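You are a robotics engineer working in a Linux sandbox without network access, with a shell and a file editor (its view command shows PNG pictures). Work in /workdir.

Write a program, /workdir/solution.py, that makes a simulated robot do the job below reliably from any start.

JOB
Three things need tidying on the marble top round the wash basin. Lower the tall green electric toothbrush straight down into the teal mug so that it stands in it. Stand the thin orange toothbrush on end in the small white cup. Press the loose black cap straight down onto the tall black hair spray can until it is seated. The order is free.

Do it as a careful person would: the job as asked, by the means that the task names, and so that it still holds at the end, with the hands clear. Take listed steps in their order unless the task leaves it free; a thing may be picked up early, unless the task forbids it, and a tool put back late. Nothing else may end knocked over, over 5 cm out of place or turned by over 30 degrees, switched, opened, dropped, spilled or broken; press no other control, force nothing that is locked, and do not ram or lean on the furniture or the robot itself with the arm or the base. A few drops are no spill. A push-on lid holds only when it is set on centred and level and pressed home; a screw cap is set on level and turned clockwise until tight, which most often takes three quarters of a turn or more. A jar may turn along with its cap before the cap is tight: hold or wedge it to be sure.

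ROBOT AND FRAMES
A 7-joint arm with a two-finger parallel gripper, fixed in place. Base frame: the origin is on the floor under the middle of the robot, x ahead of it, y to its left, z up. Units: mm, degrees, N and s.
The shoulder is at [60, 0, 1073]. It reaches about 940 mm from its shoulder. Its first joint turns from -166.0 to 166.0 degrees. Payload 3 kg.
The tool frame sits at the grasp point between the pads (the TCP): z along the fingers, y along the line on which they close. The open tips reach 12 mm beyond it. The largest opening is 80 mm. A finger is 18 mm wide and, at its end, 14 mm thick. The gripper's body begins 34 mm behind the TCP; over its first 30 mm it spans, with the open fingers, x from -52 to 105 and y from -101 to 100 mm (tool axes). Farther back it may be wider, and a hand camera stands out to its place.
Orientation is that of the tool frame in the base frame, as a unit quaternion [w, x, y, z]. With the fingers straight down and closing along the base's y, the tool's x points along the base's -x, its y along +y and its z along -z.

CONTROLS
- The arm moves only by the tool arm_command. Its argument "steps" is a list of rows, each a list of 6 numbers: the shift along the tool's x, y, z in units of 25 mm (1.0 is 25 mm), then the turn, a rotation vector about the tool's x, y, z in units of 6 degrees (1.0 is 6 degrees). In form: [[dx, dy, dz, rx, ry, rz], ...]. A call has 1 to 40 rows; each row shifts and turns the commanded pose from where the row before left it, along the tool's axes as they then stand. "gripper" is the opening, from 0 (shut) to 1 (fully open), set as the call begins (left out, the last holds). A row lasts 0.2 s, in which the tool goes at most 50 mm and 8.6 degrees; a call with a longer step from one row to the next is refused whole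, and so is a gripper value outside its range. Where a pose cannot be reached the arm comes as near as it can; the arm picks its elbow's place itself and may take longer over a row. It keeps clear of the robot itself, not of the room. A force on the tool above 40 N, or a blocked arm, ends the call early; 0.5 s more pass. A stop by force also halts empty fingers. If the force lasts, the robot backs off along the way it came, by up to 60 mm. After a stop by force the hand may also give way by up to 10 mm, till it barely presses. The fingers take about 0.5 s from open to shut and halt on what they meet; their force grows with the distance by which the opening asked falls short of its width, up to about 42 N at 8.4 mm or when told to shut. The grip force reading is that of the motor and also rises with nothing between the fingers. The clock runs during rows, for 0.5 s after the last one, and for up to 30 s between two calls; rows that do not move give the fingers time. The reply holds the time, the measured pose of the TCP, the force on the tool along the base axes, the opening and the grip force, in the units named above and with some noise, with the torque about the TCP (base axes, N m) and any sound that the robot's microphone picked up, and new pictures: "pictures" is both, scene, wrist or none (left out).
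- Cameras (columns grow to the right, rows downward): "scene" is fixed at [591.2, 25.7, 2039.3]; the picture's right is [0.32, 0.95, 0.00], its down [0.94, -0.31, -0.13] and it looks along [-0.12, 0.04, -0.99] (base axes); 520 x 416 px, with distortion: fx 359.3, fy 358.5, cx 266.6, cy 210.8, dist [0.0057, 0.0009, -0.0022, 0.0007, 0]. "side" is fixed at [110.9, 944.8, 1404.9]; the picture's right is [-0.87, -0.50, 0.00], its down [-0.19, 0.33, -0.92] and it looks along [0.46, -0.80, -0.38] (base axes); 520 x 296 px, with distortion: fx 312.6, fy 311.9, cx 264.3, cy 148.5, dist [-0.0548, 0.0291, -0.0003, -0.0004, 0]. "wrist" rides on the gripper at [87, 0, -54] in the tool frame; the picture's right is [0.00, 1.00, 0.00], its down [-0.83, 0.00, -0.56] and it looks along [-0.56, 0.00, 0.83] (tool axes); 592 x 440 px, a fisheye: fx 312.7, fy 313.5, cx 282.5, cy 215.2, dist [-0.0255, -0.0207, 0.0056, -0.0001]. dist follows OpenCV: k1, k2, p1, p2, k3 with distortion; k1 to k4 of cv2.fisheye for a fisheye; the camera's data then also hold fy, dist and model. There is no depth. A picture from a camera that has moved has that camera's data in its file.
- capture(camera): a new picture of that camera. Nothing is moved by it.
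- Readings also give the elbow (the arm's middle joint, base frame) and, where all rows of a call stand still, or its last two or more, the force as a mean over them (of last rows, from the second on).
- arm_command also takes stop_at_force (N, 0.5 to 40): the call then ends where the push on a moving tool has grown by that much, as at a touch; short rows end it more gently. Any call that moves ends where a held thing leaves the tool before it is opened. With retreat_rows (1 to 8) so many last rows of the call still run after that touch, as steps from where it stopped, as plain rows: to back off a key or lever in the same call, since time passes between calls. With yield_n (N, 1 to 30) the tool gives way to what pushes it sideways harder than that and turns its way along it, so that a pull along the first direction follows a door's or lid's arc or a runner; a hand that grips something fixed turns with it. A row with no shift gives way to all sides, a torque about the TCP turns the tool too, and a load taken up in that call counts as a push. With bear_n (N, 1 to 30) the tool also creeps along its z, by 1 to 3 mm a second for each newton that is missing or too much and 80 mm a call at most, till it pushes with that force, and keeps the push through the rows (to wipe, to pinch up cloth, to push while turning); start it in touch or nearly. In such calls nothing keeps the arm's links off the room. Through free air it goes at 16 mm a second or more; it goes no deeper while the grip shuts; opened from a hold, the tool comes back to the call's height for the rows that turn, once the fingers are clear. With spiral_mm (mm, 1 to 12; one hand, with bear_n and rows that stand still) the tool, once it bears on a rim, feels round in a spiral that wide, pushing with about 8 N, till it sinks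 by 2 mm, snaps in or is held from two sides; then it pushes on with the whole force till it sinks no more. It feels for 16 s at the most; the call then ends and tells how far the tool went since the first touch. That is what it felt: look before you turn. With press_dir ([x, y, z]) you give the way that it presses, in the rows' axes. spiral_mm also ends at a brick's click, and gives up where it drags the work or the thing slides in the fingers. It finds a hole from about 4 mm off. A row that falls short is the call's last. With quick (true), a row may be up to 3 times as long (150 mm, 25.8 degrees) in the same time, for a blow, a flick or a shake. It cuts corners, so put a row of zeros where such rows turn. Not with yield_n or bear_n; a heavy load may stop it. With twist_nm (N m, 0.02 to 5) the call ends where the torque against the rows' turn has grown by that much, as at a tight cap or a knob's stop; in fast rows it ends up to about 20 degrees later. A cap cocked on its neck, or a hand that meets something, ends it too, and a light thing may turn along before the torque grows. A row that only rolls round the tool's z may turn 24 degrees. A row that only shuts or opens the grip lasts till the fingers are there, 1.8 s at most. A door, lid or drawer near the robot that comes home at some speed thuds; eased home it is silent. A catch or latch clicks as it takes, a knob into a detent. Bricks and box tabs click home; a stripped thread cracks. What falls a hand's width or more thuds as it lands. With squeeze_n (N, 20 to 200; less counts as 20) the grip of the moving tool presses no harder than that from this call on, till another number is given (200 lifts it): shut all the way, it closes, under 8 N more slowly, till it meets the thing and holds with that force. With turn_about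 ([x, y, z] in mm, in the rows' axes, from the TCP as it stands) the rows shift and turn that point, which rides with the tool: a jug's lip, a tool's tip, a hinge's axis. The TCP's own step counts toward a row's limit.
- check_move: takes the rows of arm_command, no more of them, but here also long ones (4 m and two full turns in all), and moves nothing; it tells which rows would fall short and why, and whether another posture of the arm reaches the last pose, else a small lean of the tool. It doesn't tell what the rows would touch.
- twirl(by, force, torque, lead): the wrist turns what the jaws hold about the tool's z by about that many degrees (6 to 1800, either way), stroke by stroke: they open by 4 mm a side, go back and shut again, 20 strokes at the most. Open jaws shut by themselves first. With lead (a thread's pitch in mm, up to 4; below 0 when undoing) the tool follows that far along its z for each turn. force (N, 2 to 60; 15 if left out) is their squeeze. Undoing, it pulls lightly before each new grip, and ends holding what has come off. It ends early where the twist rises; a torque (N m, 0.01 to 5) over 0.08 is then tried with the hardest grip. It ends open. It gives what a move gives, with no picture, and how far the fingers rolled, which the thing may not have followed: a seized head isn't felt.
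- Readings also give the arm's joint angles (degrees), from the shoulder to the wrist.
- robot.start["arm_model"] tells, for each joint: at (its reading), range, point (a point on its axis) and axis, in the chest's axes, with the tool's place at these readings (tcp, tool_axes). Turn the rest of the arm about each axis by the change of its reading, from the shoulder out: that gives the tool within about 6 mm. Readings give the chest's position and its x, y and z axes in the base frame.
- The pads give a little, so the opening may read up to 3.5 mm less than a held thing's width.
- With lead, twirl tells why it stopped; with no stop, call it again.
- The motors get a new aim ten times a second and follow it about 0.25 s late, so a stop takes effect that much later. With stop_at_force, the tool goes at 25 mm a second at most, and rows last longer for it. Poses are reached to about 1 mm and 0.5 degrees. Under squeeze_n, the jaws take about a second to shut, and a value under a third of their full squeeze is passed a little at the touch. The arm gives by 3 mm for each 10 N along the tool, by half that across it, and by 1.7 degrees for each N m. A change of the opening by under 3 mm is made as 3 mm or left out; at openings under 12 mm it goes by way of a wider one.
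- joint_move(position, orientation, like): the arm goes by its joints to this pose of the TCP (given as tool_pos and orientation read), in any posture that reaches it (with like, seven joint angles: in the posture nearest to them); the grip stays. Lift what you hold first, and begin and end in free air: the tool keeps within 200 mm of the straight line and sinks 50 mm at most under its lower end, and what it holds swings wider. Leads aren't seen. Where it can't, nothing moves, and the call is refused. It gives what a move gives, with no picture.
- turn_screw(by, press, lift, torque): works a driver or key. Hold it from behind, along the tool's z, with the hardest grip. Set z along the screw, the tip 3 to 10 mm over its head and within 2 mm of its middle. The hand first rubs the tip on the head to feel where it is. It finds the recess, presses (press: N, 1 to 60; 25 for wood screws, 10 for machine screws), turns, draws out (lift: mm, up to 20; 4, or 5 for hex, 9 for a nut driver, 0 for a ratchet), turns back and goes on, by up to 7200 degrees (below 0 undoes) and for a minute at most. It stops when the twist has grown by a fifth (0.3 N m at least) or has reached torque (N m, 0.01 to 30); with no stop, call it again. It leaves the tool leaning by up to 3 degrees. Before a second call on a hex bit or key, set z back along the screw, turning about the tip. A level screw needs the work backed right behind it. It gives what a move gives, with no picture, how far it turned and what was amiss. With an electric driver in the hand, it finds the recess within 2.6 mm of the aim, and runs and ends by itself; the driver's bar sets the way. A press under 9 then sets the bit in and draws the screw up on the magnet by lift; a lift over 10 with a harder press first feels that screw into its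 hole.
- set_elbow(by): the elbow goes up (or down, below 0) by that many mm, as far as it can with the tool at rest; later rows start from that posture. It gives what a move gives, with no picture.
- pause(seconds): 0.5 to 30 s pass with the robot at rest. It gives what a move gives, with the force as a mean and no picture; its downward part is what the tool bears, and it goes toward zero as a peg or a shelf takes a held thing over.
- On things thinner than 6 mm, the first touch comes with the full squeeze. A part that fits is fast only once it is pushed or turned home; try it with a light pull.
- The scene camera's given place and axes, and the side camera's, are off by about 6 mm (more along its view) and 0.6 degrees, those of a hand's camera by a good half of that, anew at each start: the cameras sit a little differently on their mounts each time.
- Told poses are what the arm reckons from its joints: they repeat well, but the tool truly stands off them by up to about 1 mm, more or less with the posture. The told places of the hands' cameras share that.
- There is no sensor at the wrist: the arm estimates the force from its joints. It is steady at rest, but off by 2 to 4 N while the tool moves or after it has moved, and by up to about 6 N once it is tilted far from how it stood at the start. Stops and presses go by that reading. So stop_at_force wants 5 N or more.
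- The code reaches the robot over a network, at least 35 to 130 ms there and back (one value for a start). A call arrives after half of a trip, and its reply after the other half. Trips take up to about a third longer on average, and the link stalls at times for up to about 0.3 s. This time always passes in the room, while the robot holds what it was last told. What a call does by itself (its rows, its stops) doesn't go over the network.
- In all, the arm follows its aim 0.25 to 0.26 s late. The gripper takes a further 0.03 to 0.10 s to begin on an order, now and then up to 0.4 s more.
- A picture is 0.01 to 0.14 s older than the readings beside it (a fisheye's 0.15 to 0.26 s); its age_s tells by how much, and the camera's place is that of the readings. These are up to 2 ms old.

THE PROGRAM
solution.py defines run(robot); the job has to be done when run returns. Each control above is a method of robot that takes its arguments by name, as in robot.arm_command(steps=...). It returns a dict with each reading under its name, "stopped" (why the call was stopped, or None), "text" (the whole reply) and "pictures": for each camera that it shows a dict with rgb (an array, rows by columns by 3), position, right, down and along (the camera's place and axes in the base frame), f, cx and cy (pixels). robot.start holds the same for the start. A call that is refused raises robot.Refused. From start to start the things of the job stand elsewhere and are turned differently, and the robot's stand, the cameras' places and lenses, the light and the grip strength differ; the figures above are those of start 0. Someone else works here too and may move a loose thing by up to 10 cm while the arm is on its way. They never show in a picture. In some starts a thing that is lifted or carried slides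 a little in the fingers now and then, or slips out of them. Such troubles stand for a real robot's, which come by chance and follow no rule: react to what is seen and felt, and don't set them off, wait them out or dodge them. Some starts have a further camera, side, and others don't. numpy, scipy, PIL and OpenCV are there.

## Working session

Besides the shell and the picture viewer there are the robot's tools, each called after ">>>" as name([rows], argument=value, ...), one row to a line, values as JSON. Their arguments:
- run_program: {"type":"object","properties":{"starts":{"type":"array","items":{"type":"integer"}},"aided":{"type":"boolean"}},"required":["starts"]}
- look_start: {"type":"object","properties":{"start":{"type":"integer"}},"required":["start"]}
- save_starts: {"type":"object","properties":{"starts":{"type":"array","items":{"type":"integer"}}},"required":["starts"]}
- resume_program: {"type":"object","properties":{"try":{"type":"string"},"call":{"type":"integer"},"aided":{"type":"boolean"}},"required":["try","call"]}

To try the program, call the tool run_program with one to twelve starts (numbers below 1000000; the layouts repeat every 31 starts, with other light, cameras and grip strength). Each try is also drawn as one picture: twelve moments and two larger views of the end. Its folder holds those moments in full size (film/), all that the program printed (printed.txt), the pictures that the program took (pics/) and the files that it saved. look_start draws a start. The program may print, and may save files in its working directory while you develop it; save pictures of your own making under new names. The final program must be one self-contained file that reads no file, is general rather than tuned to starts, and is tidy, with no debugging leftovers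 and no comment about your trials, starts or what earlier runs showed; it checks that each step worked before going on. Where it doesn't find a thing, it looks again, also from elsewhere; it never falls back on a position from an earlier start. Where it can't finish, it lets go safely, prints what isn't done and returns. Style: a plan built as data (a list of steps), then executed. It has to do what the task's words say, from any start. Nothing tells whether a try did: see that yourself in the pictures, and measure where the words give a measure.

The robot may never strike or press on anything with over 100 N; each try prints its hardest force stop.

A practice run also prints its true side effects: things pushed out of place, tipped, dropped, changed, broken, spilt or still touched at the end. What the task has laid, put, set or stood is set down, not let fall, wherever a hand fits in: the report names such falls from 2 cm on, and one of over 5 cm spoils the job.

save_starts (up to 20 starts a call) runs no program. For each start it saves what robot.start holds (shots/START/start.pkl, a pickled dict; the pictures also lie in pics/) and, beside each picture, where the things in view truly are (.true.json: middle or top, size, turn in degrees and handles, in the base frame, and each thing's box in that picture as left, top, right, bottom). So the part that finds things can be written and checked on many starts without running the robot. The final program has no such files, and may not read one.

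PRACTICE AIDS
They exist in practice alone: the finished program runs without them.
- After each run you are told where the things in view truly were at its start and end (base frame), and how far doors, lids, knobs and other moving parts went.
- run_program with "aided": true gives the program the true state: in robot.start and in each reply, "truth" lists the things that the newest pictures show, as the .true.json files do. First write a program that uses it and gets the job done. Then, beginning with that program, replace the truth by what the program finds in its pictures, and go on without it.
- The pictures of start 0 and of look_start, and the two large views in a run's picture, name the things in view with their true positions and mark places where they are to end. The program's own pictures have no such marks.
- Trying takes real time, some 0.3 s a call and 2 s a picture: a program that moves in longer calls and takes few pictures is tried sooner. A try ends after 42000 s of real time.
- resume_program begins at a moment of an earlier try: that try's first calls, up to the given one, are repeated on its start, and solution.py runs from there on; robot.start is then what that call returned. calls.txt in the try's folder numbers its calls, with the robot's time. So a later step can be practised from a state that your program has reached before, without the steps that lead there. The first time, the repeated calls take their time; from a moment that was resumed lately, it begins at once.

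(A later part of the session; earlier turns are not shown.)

```bash
cd /workdir && cat src/25_room.py src/30_vision.py
```

```text
# ---------------------------------------------------------------- finding the vanity, calibrating the camera

def basin_ring(grow, height):
    t = np.linspace(0, 2 * np.pi, 90, endpoint=False)
    return np.column_stack([(BASIN + grow) * heading(np.degrees(t))[:, :2], np.full(len(t), height)])


def vanity_score(views, places, width):
    """How clearly the basin's edge and the sealant along the back show, for places (x, y, yaw) of the vanity."""
    rot = turn(np.outer(places[:, 2], UP))
    origin = np.column_stack([places[:, :2], np.full(len(places), COUNTER)])[:, None]
    line = np.array([[SEALANT, y, 3.0] for y in np.linspace(-420, 460, 45)])
    across, score = np.array([width, 0, 0]), 0.0
    for view in views:
        def cool(points):
            return view.read(view.cue("cool"), origin + points @ rot.transpose(0, 2, 1))
        edge = cool(basin_ring(-width, 6)) - cool(basin_ring(width, 6))
        ridge = cool(line) - np.maximum(cool(line + across + [4, 0, 0]), cool(line - across - [4, 0, 0]))
        score += np.nansum(np.clip(edge, -0.3, 0.7), 1) + np.nansum(np.clip(ridge, 0, 0.7), 1)
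    return score / len(views) / 90


def refine_vanity(views, vanity):
    place = np.array([*vanity.origin[:2], vanity.yaw])
    around = box((-1, 0, 1), (-1, 0, 1), (-0.3, 0, 0.3))
    for step, width in ((8, 12), (4, 7), (2, 4), (1, 3), (0.4, 3)):
        for _ in range(8):
            places = place + step * around
            scores = vanity_score(views, places, width)
            place = places[scores.argmax()]
    return Vanity(*place), scores.max()


def find_vanity(view):
    """The vanity in a picture from above, or None."""
    ahead = bearing(view.pos + 400 * view.rot[:, 2])
    places = box(np.arange(350, 750, 20), np.arange(-400, 400, 20), ahead + np.arange(-75, 76, 15))
    places[:, :2] = places[:, :2] @ turn([0, 0, ahead])[:2, :2].T
    best = places[np.argsort(-vanity_score([view], places, 18))[:5]]
    vanity, score = max((refine_vanity([view], Vanity(*place)) for place in best), key=lambda found: found[1])
    return vanity if score > 0.25 else None


def basin_white(views, vanity):
    ring = vanity.world(basin_ring(-35, RIM_HEIGHT))
    return np.array([np.nanmedian([v.read(v.colour[..., c], ring) for v in views]) for c in range(3)])


def marble_matches(views, vanity, slack):
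    """Pixels of pairs of views that show the same vein of the marble, as (view, view, pixels, pixels)."""
    step, half = 1.5, 14
    x, y = np.meshgrid(np.arange(-290, BACK_EDGE, step), np.arange(-480, 480, step), indexing="ij")
    local = np.stack([x, y, 0 * x], -1)
    points, maps = vanity.world(local), []
    for view in views:
        grey = view.read(np.where(view.hidden, np.nan, view.colour.mean(2)), points)
        steep = unit(view.pos - points)[..., 2] > 0.45
        usable = np.isfinite(grey) & steep & (view.pixel_size(points) < 2.2) & (vanity.marble_margin(local) > 12)
        grey = np.nan_to_num(grey, nan=5.0).astype(np.float32)
        veins = cv2.GaussianBlur(grey, (0, 0), 0.6) - cv2.GaussianBlur(grey, (0, 0), 4)
        maps.append((veins, cv2.erode(usable.astype(np.uint8), np.ones((2 * half - 3,) * 2)) > 0))
    matches, wide = [], half + slack
    for a, b in itertools.combinations(range(len(views)), 2):
        found = []
        for i, j in 8 * np.argwhere((maps[a][1] & maps[b][1])[wide:-wide:8, wide:-wide:8]) + wide:
            fit = cv2.matchTemplate(maps[b][0][i - wide:i + wide + 1, j - wide:j + wide + 1],
                                    maps[a][0][i - half:i + half + 1, j - half:j + half + 1], cv2.TM_CCOEFF_NORMED)
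            u, v = np.unravel_index(fit.argmax(), fit.shape)
            if fit[u, v] > 0.7 and 0 < min(u, v) and max(u, v) < 2 * slack:
                shift = np.array([u + vertex(*fit[u - 1:u + 2, v]) - slack, v + vertex(*fit[u, v - 1:v + 2]) - slack, 0])
                found.append((views[a].project(points[i, j]), views[b].project(points[i, j] + vanity.rot @ shift * step)))
        if found:
            matches.append((views[a], views[b], *np.array(found).transpose(1, 0, 2)))
    return matches


def vertex(before, peak, after):
    """Where the parabola through three equally spaced values has its top, from the middle one."""
    return 0.5 * (before - after) / np.minimum(before - 2 * peak + after, -1e-9)


def calibrate(eye, views, vanity):
    """Corrects the camera's mount so that all views agree on where the marble's veins are."""
    def disagreement(error):
        eye.mount_error = error
        for view in views:
            view.remount()
        gaps = [(a.on_counter(in_a) - b.on_counter(in_b))[:, :2].ravel() for a, b, in_a, in_b in matches]
        return np.concatenate([*gaps, error / [8, 8, 8, 1, 1, 1]])

    for slack in (11, 4):
        matches = marble_matches(views, vanity, slack)
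        disagreement(least_squares(disagreement, eye.mount_error, loss="cauchy", f_scale=slack / 6).x)
# ---------------------------------------------------------------- finding things by their outlines

Edge = namedtuple("Edge", "points normals part")


def outline(model, feet, axes, camera):
    """The edges that a model shows to a camera, for a batch of places: points and outward normals."""
    feet, axes = feet[:, None], axes[:, None]
    level = np.sum((camera - feet) * axes, -1)
    radial = camera - feet - level[..., None] * axes
    near = unit(radial)
    sideways = np.cross(axes, near)
    arc = np.linspace(-0.85, 0.85, 7)
    for part in model.parts:
        slope = (part.r1 - part.r0) / max(part.h1 - part.h0, 1)
        graze = np.arccos(np.clip((part.r0 + slope * (level - part.h0)) / np.linalg.norm(radial, axis=-1), -1, 1))
        front, back = arc * graze, np.pi + arc * (np.pi - graze)
        count = max(int((part.h1 - part.h0) / 12), 3)
        along = np.tile(part.h0 + (np.arange(count) + 0.5) / count * (part.h1 - part.h0), 2)
        curves = {"S": (along, graze * np.repeat([-1, 1], count)),
                  "F": (part.h0, np.where(level > part.h0, front, back)),
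                  "T": (part.h1, np.where(level > part.h1, back, front)),
                  "f": (part.h0, front / 2), "t": (part.h1, front / 2),
                  "R": (part.h1, np.linspace(0, 2 * np.pi, 16, endpoint=False) + 0 * graze)}
        for kind in part.edges:
            height, angle = np.reshape(curves[kind][0], (-1, 1)), curves[kind][1][..., None]
            spoke = np.cos(angle) * near + np.sin(angle) * sideways
            points = feet + height * axes + (part.r0 + slope * (height - part.h0)) * spoke
            normals = unit(np.cross(axes + slope * spoke if kind == "S" else np.cross(axes, spoke), points - camera))
            middle = feet + axes * (part.h0 + part.h1) / 2 + part.r0 * spoke * (kind in "ft")
            normals *= np.sign(np.sum(normals * (points - middle), -1, keepdims=True))
            yield Edge(points, normals, part)


def cover(view, things):
    """For each pixel, the distance to the nearest of the things that shows there."""
    image = np.full(view.hidden.shape, 1e4, np.float32)
    pieces = [ring for thing in things + ([view.load] if view.load else []) for ring in thing.rings(grow=2)]
    for distance, k in sorted(((np.linalg.norm(p - view.pos, axis=1).min(), k) for k, p in enumerate(pieces)), reverse=True):
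        view.paint(image, pieces[k], float(distance))
    return image


def uncovered(view, covers, points):
    return view.read(covers, points, order=0) > np.linalg.norm(points - view.pos, axis=-1)


class Sight:
    """Some views in which to find one thing, with the other things that may hide it."""

    def __init__(self, views, model, others):
        self.model, self.views = model, [(view, cover(view, others)) for view in views]

    def contrast(self, feet, axes, width):
        """For a batch of places: the mean step in colour across the outline, and how many outlines' worth shows."""
        total, seen, count = 0.0, 0.0, 0
        for view, covers in self.views:
            for edge in outline(self.model, feet, axes, view.pos):
                reach = np.maximum(width, 2 * view.pixel_size(edge.points))[..., None]
                part, cue = edge.part, view.cue(edge.part.cue)
                outer = edge.points + edge.normals * (np.minimum(reach, 1.8) if part.cue == "hollow" else reach)
                inner = edge.points - edge.normals * np.minimum(reach, (part.r0 + part.r1) / 2)
                step = view.read(cue, inner) - view.read(cue, outer)
                shown = np.isfinite(step) & uncovered(view, covers, edge.points)
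                total += np.where(shown, np.clip(step, -0.3, 0.6), 0).sum(1) / 0.6
                seen, count = seen + shown.sum(1), count + shown.shape[1]
        return total / np.maximum(seen, 0.35 * count / len(self.views)), seen / count * len(self.views)

    def judge(self, thing):
        score, shown = self.contrast(thing.foot[None], thing.axis[None], 2.0)
        return float(score[0]), float(shown[0])

    def edges(self, thing, reach):
        """The edges found near the outline: model points, normals, offsets along these, and weights.

        Blur makes a part look thicker or thinner; the last result holds each part's effect on the offsets.
        """
        found, steps = [], np.linspace(-1, 1, 29)
        for view, covers in self.views:
            for edge in outline(self.model, thing.foot[None], thing.axis[None], view.pos):
                points, normals = edge.points[0], edge.normals[0]
                pixel = view.pixel_size(points)
                offsets = np.outer(np.maximum(reach, 3 * pixel) + 1.5 * pixel, steps)
                values = view.read(view.cue(edge.part.cue), points[:, None] + normals[:, None] * offsets[..., None])
                fall = np.nan_to_num(values[:, :-4] - values[:, 4:], nan=-1.0)
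                rows, k = np.arange(len(points)), (fall * (1 - 0.5 * steps[2:-2] ** 2))[:, 1:-1].argmax(1) + 1
                before, peak, after = fall[rows, k - 1], fall[rows, k], fall[rows, k + 1]
                offset = offsets[rows, k + 2] + np.clip(vertex(before, peak, after), -1, 1) * (offsets[:, 1] - offsets[:, 0])
                good = (peak > 0.06) & (np.minimum(before, after) > -0.5) & uncovered(view, covers, points)
                weight = np.sqrt(np.clip(peak / 0.3, 0, 1)) / (pixel + 0.3)
                blur = np.outer(pixel + 0.3, [part is edge.part for part in self.model.parts])
                found.append(np.column_stack([points, normals, offset, weight, blur])[good])
        found = np.vstack(found)
        return found[:, :3], found[:, 3:6], found[:, 6], found[:, 7], found[:, 8:]

    def fit(self, thing, freedom, reach=8.0):
        """The thing moved, within its freedom, until its outline lies on the edges."""
        start, moved = thing, np.zeros(6)
        pivot = start.at(self.model.height / 2) if freedom.pivot is None else freedom.pivot
        shifts, turns = freedom.frame * freedom.shift, freedom.frame * np.radians(freedom.turn)
        for reach in (reach, reach / 2, reach / 4, 1.5):
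            points, normals, offsets, weights, blur = self.edges(thing, reach)
            rows = np.hstack([normals @ shifts, np.cross(points - pivot, normals) @ turns, 0.4 * blur]) * weights[:, None]
            wanted, prior = offsets * weights, np.append(moved, np.zeros(blur.shape[1]))
            step, scale = 0 * prior, np.maximum(reach * weights / 2, 1.0)
            for narrowing in (2.0, 1.0, 0.7, 0.5, 0.5):
                trust = 1 / (1 + ((wanted - rows @ step) / (scale * narrowing + 0.3)) ** 2)
                step = np.linalg.solve((rows.T * trust) @ rows + np.eye(len(step)), rows.T @ (trust * wanted) - prior)
            moved += step[:6]
            rot = turn(np.degrees(turns @ moved[3:]))
            thing = replace(start, foot=pivot + shifts @ moved[:3] + rot @ (start.foot - pivot), axis=rot @ start.axis)
        return thing

    def search(self, feet, axes, freedom, width=5.0):
        """The best fit among a batch of places, with its score."""
        part = self.model.parts[0]
        core = feet[:, None] + axes[:, None] * np.linspace(part.h0, self.model.core, 6)[1:, None]
        colour = sum(np.nan_to_num(view.read(view.cue(part.cue), core), nan=0.2).mean(1) for view, _ in self.views)
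        likely = np.argsort(-colour)[:2500]
        scores, _ = self.contrast(feet[likely], axes[likely], width)
        results, tried = [], []
        for k in likely[np.argsort(-scores)[:150]]:
            guess = Thing(self.model, feet[k], axes[k])
            if len(tried) < 5 and all(guess.offset(other) > 15 for other in tried):
                tried.append(guess)
                thing = self.fit(guess, freedom)
                results.append((thing, self.judge(thing)[0]))
        return max(results, key=lambda result: result[1])


# How far a fit may shift and turn a thing along and about the axes of a frame.
Freedom = namedtuple("Freedom", "shift turn frame pivot", defaults=(np.eye(3), None))
STANDING = Freedom((10, 10, 0), (0, 0, 0))
LYING = Freedom((10, 10, 0), (0, 0, 8))
LOOSE = Freedom((10, 10, 10), (8, 8, 8))
```

```bash
cd /workdir && cat src/35_tracker.py src/40_chain.py src/45_space.py
```

```text
# ---------------------------------------------------------------- keeping track of what is where

# Where each of the loose things belongs: in or on what, and with its foot how high above the foot of that.
SEATS = {ELECTRIC: (MUG, VESSEL_FLOOR), BRUSH: (CUP, VESSEL_FLOOR), CAP: (CAN, CAP_SEAT)}
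NEEDED = (MUG, ELECTRIC, CUP, BRUSH, CAN, CAP)
BYSTANDERS = (SOAP, GEL, SHAMPOO, ROSE)
# The score from which an outline counts as found.
FOUND = {MUG: 0.6, ELECTRIC: 0.5, CUP: 0.5, BRUSH: 0.5, CAN: 0.35, CAP: 0.6, SOAP: 0.3, GEL: 0.3, SHAMPOO: 0.4, ROSE: 0.4}


class Tracker:
    """The places of the things that are not in the hand, each with the views that show it there."""

    def __init__(self, vanity):
        self.vanity, self.things, self.evidence = vanity, {}, {}

    def sight(self, model, views):
        return Sight(views, model, [thing for thing in self.things.values() if thing.model is not model])

    def forget(self, model):
        return self.things.pop(model, None)

    def goal(self, model):
        target, height = SEATS[model]
        return Thing(model, self.things[target].at(height), UP)

    def free_spots(self, model, spots, around):
        keep = np.ones(len(spots), bool) if around is None else np.linalg.norm((spots - around)[:, :2], axis=1) < 150
        for other in self.things.values():
            if other.model is not model and other.tilt < 10 and other.foot[2] < COUNTER + 2:
                keep &= np.linalg.norm((spots - other.foot)[:, :2], axis=1) > other.model.bulk[0][2]
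        return spots[keep]

    def lying(self, model, views, around):
        """Places of a thing that lies on the marble or in the basin, about the spots that show its colour."""
        def resting(points):
            height = COUNTER + self.vanity.surface(self.vanity.local(points)) + model.rest_height
            return np.column_stack([points[:, :2], height])

        spots = resting(self.free_spots(model, self.vanity.spots(5, basin_too=True), around))
        colour = sum(np.nan_to_num(view.read(view.cue(model.parts[0].cue), spots)) for view in views)
        spot, angle, share = box(np.argsort(-colour)[:120], np.arange(0, 360, 6.0), (0.2, 0.5, 0.8)).T
        core = model.core * heading(angle)
        feet = resting(spots[spot.astype(int)] - share[:, None] * core)
        ends = resting(feet + core)
        return feet, unit(ends - feet)

    def seated(self, model):
        """Places of a thing in or on what it belongs to, upright or leaning."""
        goal, target = self.goal(model), SEATS[model][0]
        play = 4.0 if model is CAP else target.bulk[0][2] - 4 - model.bulk[0][2]
        shifts = np.vstack([[0, 0, 0], play * heading(np.arange(0, 360, 30.0)), play / 2 * heading(np.arange(0, 360, 60.0))])
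        feet, mouths = np.repeat(shifts, len(shifts), 0), np.tile(shifts, (len(shifts), 1))
        return goal.foot + feet, unit(mouths - feet + min(target.height, model.height) * UP)

    def candidates(self, model, views, around):
        """Batches of places where a thing may be, each with its freedom and a handicap for being unusual."""
        if model is not BRUSH:
            spots = self.free_spots(model, self.vanity.spots(6), around)
            yield spots, np.tile(UP, (len(spots), 1)), STANDING, 0.0
        if model in SEATS:
            if SEATS[model][0] in self.things:
                yield *self.seated(model), LOOSE, 0.05
            feet, axes = self.lying(model, views, around)
            flat = np.isclose(feet[:, 2], COUNTER + model.rest_height) & np.isclose(axes[:, 2], 0)
            handicap = 0.0 if model is BRUSH else 0.1
            yield feet[flat], axes[flat], LYING, handicap
            yield feet[~flat], axes[~flat], LOOSE, handicap + 0.08

    def best_place(self, model, views, around=None):
        sight, best = self.sight(model, views), (None, -1.0, None)
        for feet, axes, freedom, handicap in self.candidates(model, views, around):
            if len(feet):
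                thing, score = sight.search(feet, axes, freedom)
                if score - handicap > best[1]:
                    best = thing, score - handicap, freedom
        return best

    def find(self, model, views):
        """Looks for a thing all over the vanity."""
        self.forget(model)
        thing, score, freedom = self.best_place(model, views)
        if score > FOUND[model]:
            self.things[model], self.evidence[model] = thing, (views, freedom)
        return model in self.things

    def follow(self, model, view, closely):
        """Brings a thing's place up to date with a new view. False if it has moved or is gone."""
        thing, (views, freedom), sight = self.things[model], self.evidence[model], self.sight(model, [view])
        stay, shown = sight.judge(thing)
        if (closely or shown > 0.5) and (shown < 0.3 or stay < FOUND[model] + 0.25):
            other, score, its_freedom = self.best_place(model, [view], thing.at(model.core / 2))
            if score > max(FOUND[model], stay + 0.2) and other.offset(thing) > 6 and sight.judge(other)[1] > 0.4:
                self.things[model], self.evidence[model] = other, ([view], its_freedom)
                return False
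            if shown > 0.5 and max(stay, score) < FOUND[model] / 2:
                self.forget(model)
                return False
        if closely and shown > 0.2:
            views = views[-3:] + [view]
            self.things[model], self.evidence[model] = self.sight(model, views).fit(thing, freedom, 4), (views, freedom)
        return True

    def in_hand(self, hold, view):
        """How the thing sits between the fingers now, given how it sat; it can slide and swivel between the pads."""
        sight, tool = Sight([view], hold.model, []), view.tool
        freedom = Freedom((4, 0.7, 4), (0.7, 6, 0.7), tool.rot, tool.pos)
        span = min(hold.model.height / 4, 36)
        guesses = []
        for along, across, swivel in box(np.arange(-span, span + 1, 4), (-5, 0, 5), np.arange(-42, 43, 6)):
            rot = turn([0, swivel, 0])
            foot = hold.foot + along * hold.axis + across * np.cross([0, 1, 0], hold.axis)
            guesses.append((tool.pos + tool.rot @ rot @ foot, tool.rot @ rot @ hold.axis))
        same = sight.fit(hold.carried_by(tool), freedom, 5)
        slid, score = sight.search(*np.array(guesses).transpose(1, 0, 2), freedom, width=3.0)
        stay = sight.judge(same)[0]
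        return (slid if score > stay + 0.05 else same).seen_from(tool), max(score, stay)

    def is_seated(self, model):
        if model not in self.things or SEATS[model][0] not in self.things:
            return False
        thing, goal, target = self.things[model], self.goal(model), SEATS[model][0]
        if model is CAP:
            return thing.offset(goal) < 5
        mouth = thing.at((target.height - VESSEL_FLOOR) / max(thing.axis[2], 0.1))
        astray = np.linalg.norm(np.array([thing.foot, mouth])[:, :2] - goal.foot[:2], axis=1).max()
        return thing.tilt < 50 and astray < target.bulk[0][2] and abs(thing.foot[2] - goal.foot[2]) < 20
# ---------------------------------------------------------------- kinematics

class Chain:
    """The arm's joints as told by the robot; every method works on a batch of postures."""

    def __init__(self, start):
        model = start["arm_model"]
        axes, origin = np.array(start["chest axes"], float), np.array(start["chest position"], float)
        self.rest = np.array(model["at"], float)
        self.low, self.high = np.array(model["range"], float).T
        self.points = np.array(model["point"]) @ axes + origin
        self.axes = unit(np.array(model["axis"]) @ axes)
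        self.tcp = np.array(model["tcp"]) @ axes + origin
        self.tool = Rotation.from_matrix((np.array(model["tool_axes"]) @ axes).T).as_matrix()
        self.shoulder = self.points[0]

    def forward(self, q):
        """Tool place and axes, and a point and the direction of every joint's axis."""
        rot, shift = np.tile(np.eye(3), (len(q), 1, 1)), np.zeros((len(q), 3))
        points, axes = np.empty((len(q), 7, 3)), np.empty((len(q), 7, 3))
        for i, (point, axis) in enumerate(zip(self.points, self.axes)):
            points[:, i], axes[:, i] = rot @ point + shift, rot @ axis
            k, a = np.cross(np.eye(3), axis), np.radians(q[:, i] - self.rest[i])[:, None, None]
            rot = rot @ (np.eye(3) + np.sin(a) * k + (1 - np.cos(a)) * (k @ k))
            shift = points[:, i] - rot @ point
        return rot @ self.tcp + shift, rot @ self.tool, points, axes

    def pose(self, q):
        pos, rot, _, _ = self.forward(q[None])
        return Pose(pos[0], rot[0])

    def strain(self, q):
        """0 for a joint in mid range, 1 at its end, signed."""
        return (2 * q - self.low - self.high) / (self.high - self.low)

    def solve(self, pos, rot, q, rounds, ease):
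        """Postures near q that reach the poses; the first rounds also raise the elbow and ease the joints."""
        for k in range(rounds):
            at, axes_at, points, axes = self.forward(q)
            error = np.hstack([(pos - at) / 300, np.radians(turn_vector(rot @ axes_at.transpose(0, 2, 1)))])
            jac = np.concatenate([np.cross(axes, at[:, None] - points) / 300, axes], 2)
            pull = np.zeros_like(q)
            if k < ease:
                rise = np.cross(axes, points[:, 3:4] - points)[..., 2] * (np.arange(7) < 3) / 300
                pull = 0.3 * rise - 0.25 * self.strain(q) ** 5
            rest = error - np.einsum("nji,nj->ni", jac, pull)
            gain = np.linalg.solve(jac.transpose(0, 2, 1) @ jac + 1e-3 * np.eye(6), rest[..., None])
            step = pull + (jac @ gain)[..., 0]
            step *= 0.4 / np.maximum(np.abs(step).max(1, keepdims=True), 0.4)
            q = np.clip(q + np.degrees(step), self.low + 3, self.high - 3)
        return q, np.linalg.norm(error, axis=1) * 300 < 1.0

    def seeds(self, pos):
        """Elbow-up postures towards a place, with the wrist turned every which way."""
        azimuth = bearing(pos - self.shoulder)
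        return np.array([[azimuth, 15, 0, 100, roll, 35, spin] for roll in (-110, 0, 110) for spin in (-150, -45, 60)])
# ---------------------------------------------------------------- free space

def balls(x, y, z, radius, counts, margin):
    """Spheres (x, y, z, radius) that stand for a box with a margin round it."""
    centres = box(*(np.linspace(low + radius, high - radius, n) for (low, high), n in zip((x, y, z), counts)))
    return np.column_stack([centres, np.full(len(centres), radius + margin)])


def finger_balls(opening):
    w = opening / 2
    shank = np.array([[0, w + 10, -15, 11], [0, w + 14, -23, 12], [0, w + 17, -30, 12]])
    finger = np.vstack([balls((-9, 9), (w, w + 14), (-9, 12), 2, (3, 2, 3), 0), shank])
    return np.vstack([finger, finger * [1, -1, 1, 1]])


BODY_BALLS = np.vstack([
    balls((-20, 20), (-102, 102), (-62, -34), 9, (3, 12, 2), 3), balls((-30, 30), (-102, 102), (-106, -56), 16, (2, 8, 2), 4),
    balls((-52, -26), (-17, 17), (-88, -42), 8, (2, 2, 3), 3),
    [[x, y, z, 11] for x, z in ((97, -56), (107, -70), (98, -76), (89, -62)) for y in (-7, 7)],
    [[x, 0, z, 12] for x, z in ((45, -88), (60, -83), (75, -77))],
    [[0, 0, z, 52] for z in (-135, -165, -195, -220)], [[0, -72, -142, 32], [0, -50, -142, 32]]])


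def hand_balls(opening):
    return np.vstack([finger_balls(opening), BODY_BALLS])


def thing_balls(thing):
    rows = []
    for h0, h1, r in thing.model.bulk:
        inset = min(r, (h1 - h0) / 2)
        rows += [[*thing.at(h), r] for h in np.linspace(h0 + inset, h1 - inset, int((h1 - h0) / max(r, 10)) + 1)]
    return np.array(rows)


def carried(spheres, pos, rot):
    """Spheres of the tool frame in a batch of tool poses."""
    centres = pos[:, None] + spheres[:, :3] @ rot.transpose(0, 2, 1)
    return np.concatenate([centres, np.broadcast_to(spheres[:, 3:], (len(pos), len(spheres), 1))], -1)


def link_balls(points, axes):
    """Spheres round the elbow, forearm and wrist, from the joints' points and axes."""
    wrist, back, side = points[:, 5], -axes[:, 4], axes[:, 5]
    centres = [(points[:, 3], 90), (wrist, 64), (wrist + 70 * side, 58), ((wrist + points[:, 6]) / 2 - 50 * axes[:, 6], 62)]
    centres += [(wrist + back * d + 70 * side, 50) for d in (70, 140)] + [(wrist + back * d, 70) for d in (210, 280, 350)]
    return np.stack([np.column_stack([c, np.full(len(c), r)]) for c, r in centres], 1)


def corner_distance(a, b):
    """Distance from the region where both a and b are below zero."""
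    return np.hypot(np.maximum(a, 0), np.maximum(b, 0)) + np.minimum(np.maximum(a, b), 0)


def thing_distance(points, thing):
    along = (points - thing.foot) @ thing.axis
    radial = np.sqrt(np.maximum(np.sum((points - thing.foot) ** 2, -1) - along ** 2, 0))
    return np.min([corner_distance(radial - r, np.abs(along - (h0 + h1) / 2) - (h1 - h0) / 2)
                   for h0, h1, r in thing.model.bulk], 0)


class Space:
    """The vanity, the walls round it, the robot's own column and some things to keep clear of."""

    def __init__(self, vanity, shoulder, things):
        self.vanity, self.shoulder, self.things = vanity, shoulder, list(things)

    def headroom(self, spheres):
        """For a batch of sets of spheres: the least height over the counter and the bowl."""
        p = self.vanity.local(spheres[..., :3])
        floor = np.minimum(self.vanity.surface(p), 0)
        return (corner_distance(p[..., 2] - floor, -self.vanity.edge_margin(p)) - spheres[..., 3]).min(-1)

    def clearance(self, spheres, own=False):
        """For a batch of sets of spheres: the least distance from all else. Spheres of the arm's own links say so."""
        points, p = spheres[..., :3], self.vanity.local(spheres[..., :3])
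        x, y, z = np.moveaxis(p, -1, 0)
        ring = np.maximum(ellipse_distance(p[..., :2], RIM), -ellipse_distance(p[..., :2] - BOWL_MIDDLE, BOWL))
        tap = np.linalg.norm(np.maximum(np.abs(p - TAP_MIDDLE) - TAP_HALF, 0), axis=-1)
        gaps = [corner_distance(ring, np.abs(z) - RIM_HEIGHT), tap - 5,
                np.where(z > 105, MIRROR_FRAME, BACK_EDGE) - x, SIDE_WALLS - np.abs(y)]
        if not own:
            column = np.linalg.norm((points - self.shoulder)[..., :2], axis=-1)
            gaps.append(corner_distance(column - 150, points[..., 2] - self.shoulder[2] - 150))
        low, high = points.min((0, 1)) - 150, points.max((0, 1)) + 150
        gaps += [thing_distance(points, thing) - 3 for thing in self.things
                 if np.all((low < thing.at(thing.model.height / 2) + 60) & (thing.at(thing.model.height / 2) - 60 < high))]
        return (np.min(gaps, 0) - spheres[..., 3]).min(-1)

    def room(self, spheres, own=False):
        return np.minimum(self.headroom(spheres), self.clearance(spheres, own))
```

```bash
cd /workdir && cat src/50_planner.py src/60_arm.py
```

```text
# ---------------------------------------------------------------- choosing grasps and routes

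# How a thing may be held: stations along its axis and slants (angle of the fingers to its axis, whether the
# camera is on the side of its top), each with a penalty; finger openings; the widths that a good grip reads.
Holds = namedtuple("Holds", "stations slants openings widths")
HOLDS = {
    ELECTRIC: Holds({125: 0},
                    {(72, True): 0, (80, True): 0.3, (90, True): 0.8, (55, False): 2.5, (75, False): 2.5},
                    (64, 48), (20, 32)),
    BRUSH: Holds({108: 0, 95: 0.2, 120: 0.4, 82: 1},
                 {(70, True): 0, (80, True): 0, (90, True): 0.3, (105, True): 1, (120, True): 2,
                  (50, False): 2.5, (70, False): 2, (90, False): 2, (108, False): 2.5},
                 (32, 21), (5, 17)),
    CAP: Holds({25: 0},
               {(22, False): 0, (12, False): 0.3, (28, False): 0.4, (0, False): 0.6, (60, False): 4, (80, False): 4,
                (15, True): 2.5, (40, True): 2.5, (65, True): 3, (90, True): 3},
               (78, 64), (36, 50)),
}
STANDOFF, LIFT, RETREAT = 90.0, 70.0, 70.0

# A pose of the hand at its work, the posture that reaches it, the fingers' opening there and what it costs.
Option = namedtuple("Option", "pose q opening cost")


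def stacked(poses):
    return np.array([pose.pos for pose in poses]), np.array([pose.rot for pose in poses])


def sweeps_of(poses, rise, back):
    """For each pose, the shifts that lead straight up from it and back along the fingers."""
    return np.array([[rise * UP, -back * pose.rot[:, 2]] for pose in poses])


def setting(hold, goal, like):
    """The pose that puts a held thing at the goal, with the hand turned as nearly as can be like the given axes."""
    rot = turn_between(like @ hold.axis, goal.axis) @ like
    return Pose(goal.foot - rot @ hold.foot, rot)


def tightness(clearance):
    return np.where(clearance < 0, np.inf, 3 * np.exp(-np.maximum(clearance, 0) / 7))


def pinch_height(rot):
    """How high above a surface the TCP must stay for the fingertips to clear it."""
    return np.abs(rot[2]) @ [9, 20, 12] + 1.5


class Planner:
    def __init__(self, chain, vanity, things):
        self.chain, self.vanity, self.things = chain, vanity, things

    def space(self, without=()):
        return Space(self.vanity, self.chain.shoulder, [t for m, t in self.things.items() if m not in without])

    def posture_cost(self, q, space):
        _, _, points, axes = self.chain.forward(q)
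        links = space.room(link_balls(points, axes), own=True)
        folded = ramp(q[:, 5], 125, 155) + ramp(points[:, 3, 2], 1200, 1050)
        return 3 * np.sum(self.chain.strain(q) ** 10, 1) + 3 * folded + tightness(links / 2)

    def reach(self, poses, sweeps, space, near):
        """For each pose the best posture that also follows its sweep (shifts from the pose), and its cost."""
        pos, rot = stacked(poses)
        seeds = np.vstack([near, self.chain.seeds(pos.mean(0))])
        pos, rot, sweeps = (np.repeat(a, len(seeds), 0) for a in (pos, rot, sweeps))
        q, good = self.chain.solve(pos, rot, np.tile(seeds, (len(poses), 1)), 36, 26)
        cost = np.where(good, self.posture_cost(q, space) + np.abs(q - near).max(1) / 250, np.inf)
        for shifts in sweeps.transpose(1, 0, 2):
            moved, good = self.chain.solve(pos + shifts, rot, q, 5, 0)
            good &= np.abs(moved - q).max(1) < 45
            cost += np.where(good, self.posture_cost(moved, space) / 3, np.inf)
        best = cost.reshape(len(poses), -1).argmin(1) + len(seeds) * np.arange(len(poses))
        return q[best], cost[best]

    @staticmethod
    def hand_cost(poses, opening, shifts, space):
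        """How tight the room is for the hand in each pose and on the ways that lead from it."""
        pos, rot = stacked(poses)
        spheres = carried(hand_balls(opening), pos, rot)
        gap = np.where(space.headroom(spheres) < 0, -1.0, space.clearance(spheres))
        for shift, share in itertools.product(shifts.transpose(1, 0, 2), (0.15, 0.35, 0.6, 0.8, 1.0)):
            free = np.flatnonzero(gap >= 0)
            if len(free):
                moved = carried(hand_balls(opening), pos[free] + share * shift[free], rot[free])
                gap[free] = np.minimum(gap[free], space.clearance(moved))
        return tightness(gap)

    def options(self, poses, sweeps, openings, space, near, penalty=0.0):
        """The poses that hand and arm can take and sweep from, the cheapest first."""
        costs = np.array([self.hand_cost(poses, w, sweeps, space) + 0.4 * k for k, w in enumerate(openings)])
        cost = costs.min(0) + penalty
        away = np.array([pose.rot[:2, 2] @ unit((pose.pos - self.chain.shoulder)[:2]) for pose in poses])
        chosen = [k for k in np.argsort(cost - away)[:14] if np.isfinite(cost[k])]
        if not chosen:
            return []
        q, strain = self.reach([poses[k] for k in chosen], sweeps[chosen], space, near)
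        found = [Option(poses[k], q[i], openings[costs[:, k].argmin()], cost[k] + strain[i]) for i, k in enumerate(chosen)]
        return sorted((option for option in found if np.isfinite(option.cost)), key=lambda option: option.cost)

    def grasps(self, thing):
        """For each hold, the least penalised first: its penalty and the poses round the thing that take it."""
        holds, frame = HOLDS[thing.model], turn_between(UP, thing.axis)
        if abs(thing.axis[2]) > 0.7:
            rolls = np.arange(0, 360, 12.0)
        else:
            rolls = bearing(-UP @ frame) + np.array([0.0] if thing.model is BRUSH else [0.0, -18, 18])
        for penalty, station, slant in sorted((a + b, s, slant) for s, a in holds.stations.items()
                                              for slant, b in holds.slants.items()):
            middle = thing.at(station)
            floor = COUNTER + self.vanity.surface(self.vanity.local(middle))
            rots = [frame @ hand_turn(roll, *slant) for roll in rolls]
            poses = [Pose(np.append(middle[:2], max(middle[2], floor + pinch_height(rot))), rot) for rot in rots]
            if np.all(thing_distance(BODY_BALLS[:, :3], thing.seen_from(poses[0])) > BODY_BALLS[:, 3]):
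                yield penalty, poses

    def places(self, hold, goal, hover, near):
        """Options for bringing a held thing down to the goal from so high above it."""
        level = turn_between(hold.axis, goal.axis)
        poses = [setting(hold, goal, turn(goal.axis * roll) @ level) for roll in np.arange(0, 360, 10.0)]
        space = self.space(without=[hold.model] + ([CAN] if hold.model is CAP else []))
        return self.options(poses, sweeps_of(poses, hover, RETREAT), HOLDS[hold.model].openings, space, near)

    def transfer(self, thing, goal, hover, near, limit=16.0):
        """The cheapest pick from which the thing can be brought to the goal, with the cost of both, or None."""
        best, space = None, self.space(without=[thing.model])
        for penalty, poses in self.grasps(thing):
            if penalty + 1.5 > limit:
                break
            picks = self.options(poses, sweeps_of(poses, LIFT, STANDOFF), HOLDS[thing.model].openings, space, near, penalty)
            if picks and picks[0].cost + 0.5 < limit:
                places = self.places(thing.seen_from(picks[0].pose), goal, hover, picks[0].q)
                for pick, place in itertools.product(picks[:5], places[:5]):
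                    cost = pick.cost + place.cost + np.abs(pick.q - place.q).max() / 200
                    if cost < limit:
                        limit, best = cost, pick._replace(cost=cost)
        return best

    def slides(self, thing):
        """Shifts along the marble that are open to a lying thing and give the hand room, the likeliest first."""
        space, shifts = self.space(without=[thing.model]), box(*[np.arange(-260, 261, 13.0)] * 2, [0])
        line = thing.at(np.linspace(0, thing.model.height, 13))
        shifts = shifts[self.vanity.edge_margin(self.vanity.local(line[2:-2] + shifts[:, None])).min(1) > 10]
        body = np.column_stack([line, np.full(len(line), thing.model.bulk[0][2])])
        least = min(space.clearance(body[None])[0] - 0.5, 4)
        for share in np.linspace(0.1, 1, 10):
            shifts = shifts[space.clearance(body + np.pad(share * shifts, ((0, 0), (0, 1)))[:, None]) > least]
        cost = np.full(len(shifts), np.inf)
        for penalty, poses in itertools.islice(self.grasps(thing), 12):
            moved = [poses[0].shifted(shift) for shift in shifts]
            opening = HOLDS[thing.model].openings[0]
            cost = np.minimum(cost, penalty + self.hand_cost(moved, opening, sweeps_of(moved, LIFT, STANDOFF), space))
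        cost += np.linalg.norm(shifts, axis=1) / 200
        chosen = []
        for k in np.argsort(cost):
            if np.isfinite(cost[k]) and all(np.linalg.norm(shifts[k] - other) > 30 for other in chosen):
                chosen.append(shifts[k])
        return chosen[:8]

    def drag(self, thing, goal, hover, near, limit):
        """A fingertip's press on a lying thing and the shift after which it can be taken well, or None."""
        best, space = None, self.space(without=[thing.model])
        ways = [(s, hand_turn(azimuth, tilt, False)) for s in (80, 55, 100) for tilt in (0, 15, 28)
                for azimuth in np.arange(0, 360, 15.0)]
        poses = [Pose(thing.at(s) + thing.model.rest_height * UP - rot @ [9 * (rot[2, 0] < -0.1), 0, 12], rot)
                 for s, rot in ways]
        penalty = np.array([abs(s - 80) / 40 - rot[2, 0] for s, rot in ways])
        for shift in self.slides(thing):
            fare = 2 + np.linalg.norm(shift) / 200
            after = self.transfer(replace(thing, foot=thing.foot + shift), goal, hover, near, limit - fare)
            if after:
                sweeps = np.array([[STANDOFF * UP, shift, shift + STANDOFF * UP]] * len(poses))
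                for press in self.options(poses, sweeps, (0,), space, near, penalty)[:1]:
                    if fare + after.cost + press.cost / 2 < limit:
                        limit, best = fare + after.cost + press.cost / 2, (press, shift)
        return best

    def vantage(self, hover, q, hold):
        """A pose a little short of the hover, from where the camera sees past the held thing."""
        space, spheres = self.space(), np.vstack([hand_balls(30), thing_balls(hold)])
        back = -unit(hover.rot[:, 2] * [1, 1, 0])
        for distance, rise in ((70, 0), (60, 25), (40, 10), (20, 0)):
            pos = hover.pos + np.linspace(0.2, 1, 5)[:, None] * (distance * back + rise * UP)
            _, good = self.chain.solve(pos, hover.rot[None], np.tile(q, (5, 1)), 20, 0)
            if good.all() and space.room(carried(spheres, pos, np.tile(hover.rot, (5, 1, 1)))).min() > 5:
                return Pose(pos[-1], hover.rot)
        return hover

    def route(self, start, end, spheres):
        """Postures that lead from start to end through free air, with the hand and its load given as spheres."""
        space, hub = self.space(), self.vanity.world([-110, 0, 360])

        def clearances(q):
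            pos, rot, points, axes = self.chain.forward(q)
            return np.minimum(space.room(carried(spheres, pos, rot)), space.room(link_balls(points, axes), own=True))

        def eased(q, shifts):
            pose = self.chain.pose(q)
            pos = np.array([pose.pos + rise * UP + share * (hub - pose.pos) for rise, share in shifts])
            moved, good = self.chain.solve(pos, pose.rot[None], np.tile(q, (len(pos), 1)), 12, 0)
            return list(moved[good])

        def passable(a, b):
            key = a.tobytes() + b.tobytes()
            if key not in known:
                q = a + np.linspace(0, 1, int(np.abs(b - a).max() / 2) + 2)[:, None] * (b - a)
                leeway = [max(gap, 0) - 2 + np.abs(q - at).max(1) * 0.7 for at, gap in ends]
                known[key] = np.all(clearances(q) > np.minimum(np.min(leeway, 0), margin))
            return known[key]

        ends = list(zip((start, end), clearances(np.array([start, end]))))
        shifts = [(60, 0), (130, 0), (0, 0.3), (70, 0.4), (140, 0.4), (30, 0.8)]
        outs, ins = [start] + eased(start, shifts), [end] + eased(end, shifts)
        middles = [[]] + [[q] for q in eased((start + end) / 2, [(0, 0.5), (0, 1), (100, 0.8)])]
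        paths = [[start, a, *middle, b, end] for a in outs for middle in middles for b in ins]
        paths.sort(key=lambda path: np.abs(np.diff(path, axis=0)).max(1).sum() + np.abs(np.diff(path, axis=0)).sum() / 5)
        for margin in (25, 10):
            known = {}
            for path in paths:
                if all(a is b or passable(a, b) for a, b in zip(path, path[1:])):
                    return [b for a, b in zip(path, path[1:]) if a is not b]
        raise Trouble("no free way for the arm")
# ---------------------------------------------------------------- driving the arm

class Arm:
    """The robot's controls in terms of poses. Rows count from the commanded pose, which is kept as the aim."""

    def __init__(self, robot):
        self.robot, self.chain, self.eye = robot, Chain(robot.start), Eye()
        self.note(robot.start)

    def note(self, reply, aim=None):
        w, x, y, z = reply["orientation"]
        self.pose = Pose(np.array(reply["tool_pos"], float), Rotation.from_quat([x, y, z, w]).as_matrix())
        self.q, self.opening = np.array(reply["joint angles"], float), float(reply["grip_width"])
        self.force, self.heard = np.array(reply["ft_force"], float), str(reply.get("heard") or "")
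        self.stopped = reply.get("stopped")
        self.aim = self.pose if aim is None or self.stopped else aim
        return reply

    def rows(self, target, step):
        distance, angle = self.aim.gap(target)
        count = int(min(max(distance / step, angle / 5) + 1, 36))
        poses = [self.aim.towards(target, k / count) for k in range(count + 1)]
        return [[*map(float, (b.pos - a.pos) @ a.rot / 25), *map(float, turn_vector(a.rot.T @ b.rot) / 6)]
                for a, b in zip(poses, poses[1:])]

    def glide(self, target, step=15.0, pressing=False, **options):
        """Straight to the target. True if it got there, False if a touch or anything else ended the move."""
        self.note(self.robot.arm_command(steps=self.rows(target, step) + [STILL], **options), target)
        if not pressing and self.pose.gap(target)[0] > 3:
            self.aim = self.pose
            return False
        return not self.stopped

    def swing(self, path):
        """Along a path of postures, in joint moves short enough to keep to it."""
        for end in path:
            start = self.q
            count = int(np.abs(end - start).max() / 45) + 1
            for k in range(1, count + 1):
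                q = start + (end - start) * k / count
                pose = self.chain.pose(q)
                x, y, z, w = map(float, Rotation.from_matrix(pose.rot).as_quat())
                self.note(self.robot.joint_move(position=pose.pos.tolist(), orientation=[w, x, y, z], like=q.tolist()))
                if self.stopped:
                    raise Trouble(f"the arm was stopped on its way ({self.stopped})")

    def grip(self, opening, **options):
        self.note(self.robot.arm_command(steps=[STILL] * 5, gripper=min(opening / 80, 1.0), **options), self.aim)

    def look(self):
        reply = self.note(self.robot.arm_command(steps=[STILL] * 2, pictures="wrist"), self.aim)
        return View(self.eye, reply["pictures"]["wrist"], self.pose, self.opening)


STILL = [0.0] * 6
```

```bash
cd /workdir && cat src/70_skills.py
```

```text
# ---------------------------------------------------------------- doing the work

# A job: the thing to move, the grip's force, how high above its seat it hovers, and how it is finished there.
Job = namedtuple("Job", "words item squeeze hover finish")

# Where the hand camera looks from, in the vanity's frame: the TCP, and the fingers' azimuth, tilt and camera side.
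LEFT_LOOKOUTS = (((20, 250, 300), 20, 0, False), ((-20, 190, 290), 50, 45, True))
RIGHT_LOOKOUTS = (((0, -170, 290), -45, 45, True), ((20, -250, 300), -15, 0, False))
OTHER_LOOKOUTS = (((-120, 0, 300), 0, 10, False), ((-130, 340, 300), 0, 30, True), ((90, 130, 300), 90, 40, True),
                  ((90, -110, 300), -90, 40, True), ((-130, -330, 300), 0, 30, True))
# Stands for whatever may be on the counter, as long as that has not been looked at.
UNKNOWN = Model("unknown", 225, 0, 0, ((0, 225, 560),), ())


class Tidier:
    def __init__(self, robot):
        self.arm, self.tracker, self.planner = Arm(robot), None, None
        self.held, self.taken_from, self.snapped = None, None, False

    # ---- getting about and looking

    def travel(self, pose, near=None):
        """Through free air to a pose, in the posture nearest to the given one or else in the best."""
        chain = self.arm.chain
        if near is None:
            q, cost = self.planner.reach([pose], np.zeros((1, 0, 3)), self.planner.space(), self.arm.q)
            good = np.isfinite(cost)
        else:
            q, good = chain.solve(pose.pos[None], pose.rot[None], near[None], 20, 0)
        if not good[0]:
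            raise Trouble("a pose is out of reach")
        spheres = hand_balls(self.arm.opening)
        if self.held:
            spheres = np.vstack([spheres, thing_balls(self.held)])
        self.arm.swing(self.planner.route(self.arm.q, q[0], spheres))

    def picture(self):
        """A new view; the hold on what is in the hand is checked in it and brought up to date."""
        view = self.arm.look()
        if self.held:
            self.check_grip()
            hold, score = self.tracker.in_hand(self.held, view)
            if score > FOUND[hold.model] / 2:
                self.held = hold
            view.load = self.held.carried_by(view.tool)
        return view

    def look(self, *closely):
        """Looks whether everything is still in its place, and measures the named things anew."""
        view = self.picture()
        moved = [model for model in NEEDED
                 if model in self.tracker.things and not self.tracker.follow(model, view, model in closely)]
        if moved:
            raise Trouble(f"the {moved[0].name} is no longer where it was")
        return view

    def look_from(self, lookouts):
        vanity, views = self.tracker.vanity, []
        for place, azimuth, tilt, camera_ahead in lookouts:
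            try:
                self.travel(Pose(vanity.world(place), hand_turn(vanity.yaw + azimuth, tilt, camera_ahead)))
                views.append(self.picture())
            except Trouble as trouble:
                print(f"skipping a view: {trouble}")
        return views

    def locate(self, models, views):
        """Finds things in the views, and looks from further places as long as one of the job is missing."""
        models = [model for model in models if not (self.held and self.held.model is model)]
        for model in models:
            self.tracker.forget(model)
        for model in 2 * models:
            self.tracker.find(model, views)
        for lookout in OTHER_LOOKOUTS:
            missing = [model for model in models if model in NEEDED and model not in self.tracker.things]
            if missing:
                views = views + self.look_from([lookout])
                for model in missing:
                    _ = self.tracker.find(model, views) or self.tracker.find(model, views[-1:])

    def find_the_vanity(self):
        chain = self.arm.chain
        self.arm.grip(80)
        for azimuth, radius in ((0, 270), (-40, 270), (40, 270), (0, 350), (-85, 270), (85, 270)):
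            pose = Pose(chain.shoulder + radius * heading(azimuth) + 280 * UP, hand_turn(azimuth, 0, False))
            q, _ = chain.solve(pose.pos[None], pose.rot[None], np.array([[azimuth, -30, 0, 110, 0, 90, 0.0]]), 40, 25)
            self.arm.swing(q)
            view = self.arm.look()
            vanity = find_vanity(view)
            if vanity:
                return vanity, view
        raise Trouble("the wash basin is nowhere to be seen")

    def survey(self):
        """Finds the vanity, calibrates the camera on its marble and finds the things on it."""
        vanity, overview = self.find_the_vanity()
        self.tracker = Tracker(vanity)
        self.planner = Planner(self.arm.chain, vanity, {UNKNOWN: Thing(UNKNOWN, vanity.origin, UP)})
        views = [overview] + self.look_from((RIGHT_LOOKOUTS + LEFT_LOOKOUTS[::-1])[i] for i in (1, 3, 2, 0))
        self.arm.eye.white = basin_white(views, vanity)
        calibrate(self.arm.eye, views, vanity)
        self.tracker.vanity = self.planner.vanity = refine_vanity(views, vanity)[0]
        self.locate(NEEDED + BYSTANDERS, views)
        self.planner.things = self.tracker.things

    def survey_again(self):
        known, vanity = self.planner.things, self.tracker.vanity
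        self.planner.things = dict(known) if self.held else {**known, UNKNOWN: Thing(UNKNOWN, vanity.origin, UP)}
        try:
            self.locate(NEEDED, self.look_from(LEFT_LOOKOUTS + RIGHT_LOOKOUTS))
        finally:
            self.planner.things = known

    @contextmanager
    def close_in(self):
        """Work near the things: after any trouble the hand goes back to where it began."""
        way_out = self.arm.aim
        try:
            yield
        except Trouble:
            self.arm.glide(way_out, step=10)
            raise

    def feel(self, target, step=4.0, force=8.0):
        """A move that is to touch nothing."""
        if not self.arm.glide(target, step, stop_at_force=force):
            raise Trouble("something is in the hand's way")

    # ---- taking a thing up

    def pose_at(self, pose, thing):
        """A pose that was planned for a thing, kept up with the latest measure of that thing's place."""
        now = self.tracker.things[thing.model]
        rot = turn_between(thing.axis, now.axis)
        return Pose(now.foot + rot @ (pose.pos - thing.foot), rot @ pose.rot)

    def drag(self, thing, press, shift):
        """Slides a lying thing over the marble under the light press of the shut fingers."""
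        self.arm.grip(0, squeeze_n=200)
        self.travel(press.pose.shifted(STANDOFF * UP), press.q)
        with self.close_in():
            for height in (30, 7):
                self.look(thing.model)
                self.feel(self.pose_at(press.pose, thing).shifted(height * UP), step=8)
            self.look(thing.model)
            if self.arm.glide(self.pose_at(press.pose, thing).shifted(-5 * UP), 1.5, stop_at_force=6):
                raise Trouble(f"the fingers did not meet the {thing.model.name}")
        pressed = self.arm.pose.shifted(-1.5 * UP)
        self.arm.glide(pressed, pressing=True)
        self.arm.glide(pressed.shifted(shift), step=6, pressing=True, stop_at_force=12)
        self.arm.glide(self.arm.aim.shifted(STANDOFF * UP))
        self.arm.grip(80)
        self.locate([thing.model], [self.picture()] + self.look_from(self.lookouts(thing.foot + shift)[:1]))

    def lookouts(self, place):
        return LEFT_LOOKOUTS if self.tracker.vanity.local(place)[1] > 0 else RIGHT_LOOKOUTS

    def take(self, job, thing, pick):
        """Closes in on the thing with a look at each stage, grips it and lifts it."""
        self.arm.grip(pick.opening)
        self.travel(pick.pose.backed(STANDOFF), pick.q)
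        with self.close_in():
            for distance in (35, 0):
                self.look(thing.model)
                self.feel(self.pose_at(pick.pose, thing).backed(distance), step=5)
            self.look(thing.model)
            self.arm.grip(0, squeeze_n=job.squeeze)
            narrowest, widest = HOLDS[thing.model].widths
            if not narrowest < self.arm.opening < widest:
                self.arm.grip(pick.opening)
                self.tracker.forget(thing.model)
                raise Trouble(f"the fingers missed the {thing.model.name}")
        self.taken_from = self.tracker.forget(thing.model)
        hold = self.taken_from.seen_from(self.arm.pose)
        self.held = replace(hold, foot=hold.foot * [1, 0, 1], axis=unit(hold.axis * [1, 0, 1]))
        self.arm.glide(self.arm.aim.shifted(LIFT * UP), step=8)
        self.picture()

    def fetch(self, job):
        """Takes the job's thing up; one that lies too cramped for a good grasp is first slid to a better place."""
        for slides_left in (2, 1, 0):
            self.require(job)
            thing, goal = self.tracker.things[job.item], self.tracker.goal(job.item)
            pick = self.planner.transfer(thing, goal, job.hover, self.arm.q)
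            cost = pick.cost if pick else 20
            flat = self.tracker.evidence[job.item][1] is LYING
            slide = flat and slides_left and cost > 3.5 and self.planner.drag(thing, goal, job.hover, self.arm.q, cost + 1)
            if slide:
                self.drag(thing, *slide)
            elif pick:
                return self.take(job, thing, pick)
            else:
                raise Trouble(f"there is no room to grasp the {thing.model.name}")

    def check_grip(self):
        if self.arm.opening < 3:
            name, self.held = self.held.model.name, None
            raise Trouble(f"the {name} slipped out of the fingers")

    # ---- putting it in its place

    def over_seat(self, job, height):
        """Looks, and gives the pose that has the held thing upright and centred so high above its seat."""
        self.look(SEATS[job.item][0])
        return setting(self.held, self.tracker.goal(job.item), self.arm.aim.rot).shifted(height * UP)

    def deliver(self, job):
        places = self.planner.places(self.held, self.tracker.goal(job.item), job.hover, self.arm.q)
        if not places:
            self.put_back()
            raise Trouble(f"the {job.item.name} cannot be set in its place the way it is held")
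        place = places[0]
        hover = place.pose.shifted(job.hover * UP)
        self.travel(self.planner.vantage(hover, place.q, self.held), place.q)
        with self.close_in():
            self.steer(self.over_seat(job, job.hover), hover, step=10)
        with self.close_in():
            self.steer(self.over_seat(job, job.hover), hover)
            job.finish(self, job, place)
        self.let_go(place.opening)

    def steer(self, target, planned, step=5.0):
        distance, angle = planned.gap(target)
        if distance > 20 or angle > 10:
            raise Trouble(f"the {self.held.model.name} has shifted in the fingers")
        self.feel(target, step)

    def lower_in(self, job, place):
        """Straight down into the vessel until the floor is felt."""
        depth = SEATS[job.item][0].height - VESSEL_FLOOR
        for height in (depth + 8, depth - 30):
            self.steer(self.over_seat(job, height), place.pose.shifted(height * UP))
        floor = self.over_seat(job, 0)
        floor = Pose(np.append(self.arm.aim.pos[:2], floor.pos[2]), self.arm.aim.rot)
        if self.arm.glide(floor.shifted(8 * UP), 5, stop_at_force=6):
            self.arm.glide(floor.shifted(-10 * UP), 1.5, stop_at_force=6)
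        self.check_grip()

    def press_on(self, job, place):
        """Straight down onto the can, then harder and harder until the cap snaps home."""
        self.steer(self.over_seat(job, 12), place.pose.shifted(12 * UP))
        self.steer(self.over_seat(job, 12), place.pose.shifted(12 * UP))
        seat = self.arm.aim.shifted(-12 * UP)
        self.arm.glide(seat.shifted(-8 * UP), 1.2, stop_at_force=6)
        self.snapped = "snap" in self.arm.heard
        self.check_grip()
        if self.arm.pose.pos[2] > seat.pos[2] + 7:
            raise Trouble("the cap met the can too early")
        self.push()

    def push(self):
        for _ in range(8):
            if self.snapped or self.arm.force[2] > 29:
                break
            self.arm.glide(self.arm.aim.shifted(-2 * UP), 1.0, pressing=True)
            self.snapped = "snap" in self.arm.heard
        self.arm.glide(Pose(self.arm.aim.pos + UP * (self.arm.pose.pos[2] - self.arm.aim.pos[2]), self.arm.aim.rot))

    def let_go(self, opening):
        thing, self.held = self.held.carried_by(self.arm.pose), None
        self.arm.grip(opening)
        self.tracker.things[thing.model], self.tracker.evidence[thing.model] = thing, ([], LOOSE)
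        self.arm.glide(self.arm.aim.backed(RETREAT), step=8)

    def put_back(self):
        """Sets the held thing down where it was taken from."""
        places = self.planner.places(self.held, self.taken_from, LIFT, self.arm.q)
        if not places:
            raise Trouble(f"there is no room to put the {self.held.model.name} down")
        self.travel(places[0].pose.shifted(LIFT * UP), places[0].q)
        self.arm.glide(places[0].pose.shifted(-8 * UP), 2.5, stop_at_force=6)
        self.let_go(places[0].opening)

    # ---- whole jobs

    def require(self, job):
        for model in (SEATS[job.item][0], job.item)[:1 if self.held else 2]:
            if model not in self.tracker.things:
                raise Trouble(f"the {model.name} is nowhere to be seen")

    def is_done(self, job):
        return self.tracker.is_seated(job.item) and (job.item is not CAP or self.snapped)

    def attempt(self, job):
        if self.held:
            self.arm.look()
            self.check_grip()
        if any(model not in self.tracker.things for model in NEEDED if not (self.held and self.held.model is model)):
            self.survey_again()
        if self.is_done(job):
            return
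        if not self.held:
            self.fetch(job)
        self.require(job)
        self.deliver(job)
        target = SEATS[job.item][0]
        views = [self.picture()]
        self.arm.grip(80)
        self.locate([target, job.item], views + self.look_from(self.lookouts(self.tracker.things[target].foot)[1:]))

    def perform(self, job):
        for _ in range(8):
            if not self.is_done(job):
                try:
                    self.attempt(job)
                except (Trouble, self.arm.robot.Refused) as trouble:
                    print(f"{job.words}: {trouble}")
        if self.held:
            self.put_back()


JOBS = (
    Job("stand the electric toothbrush in the mug", ELECTRIC, 200, 116, Tidier.lower_in),
    Job("stand the orange toothbrush in the cup", BRUSH, 200, 91, Tidier.lower_in),
    Job("press the cap onto the spray can", CAP, 20, 50, Tidier.press_on),
)
PLAN = [(Tidier.survey,), *((Tidier.perform, job) for job in JOBS)]


def run(robot):
    tidier = Tidier(robot)
    for step, *arguments in PLAN:
        step(tidier, *arguments)
    for job in JOBS:
        print(("done: " if tidier.is_done(job) else "NOT done: ") + job.words)
```

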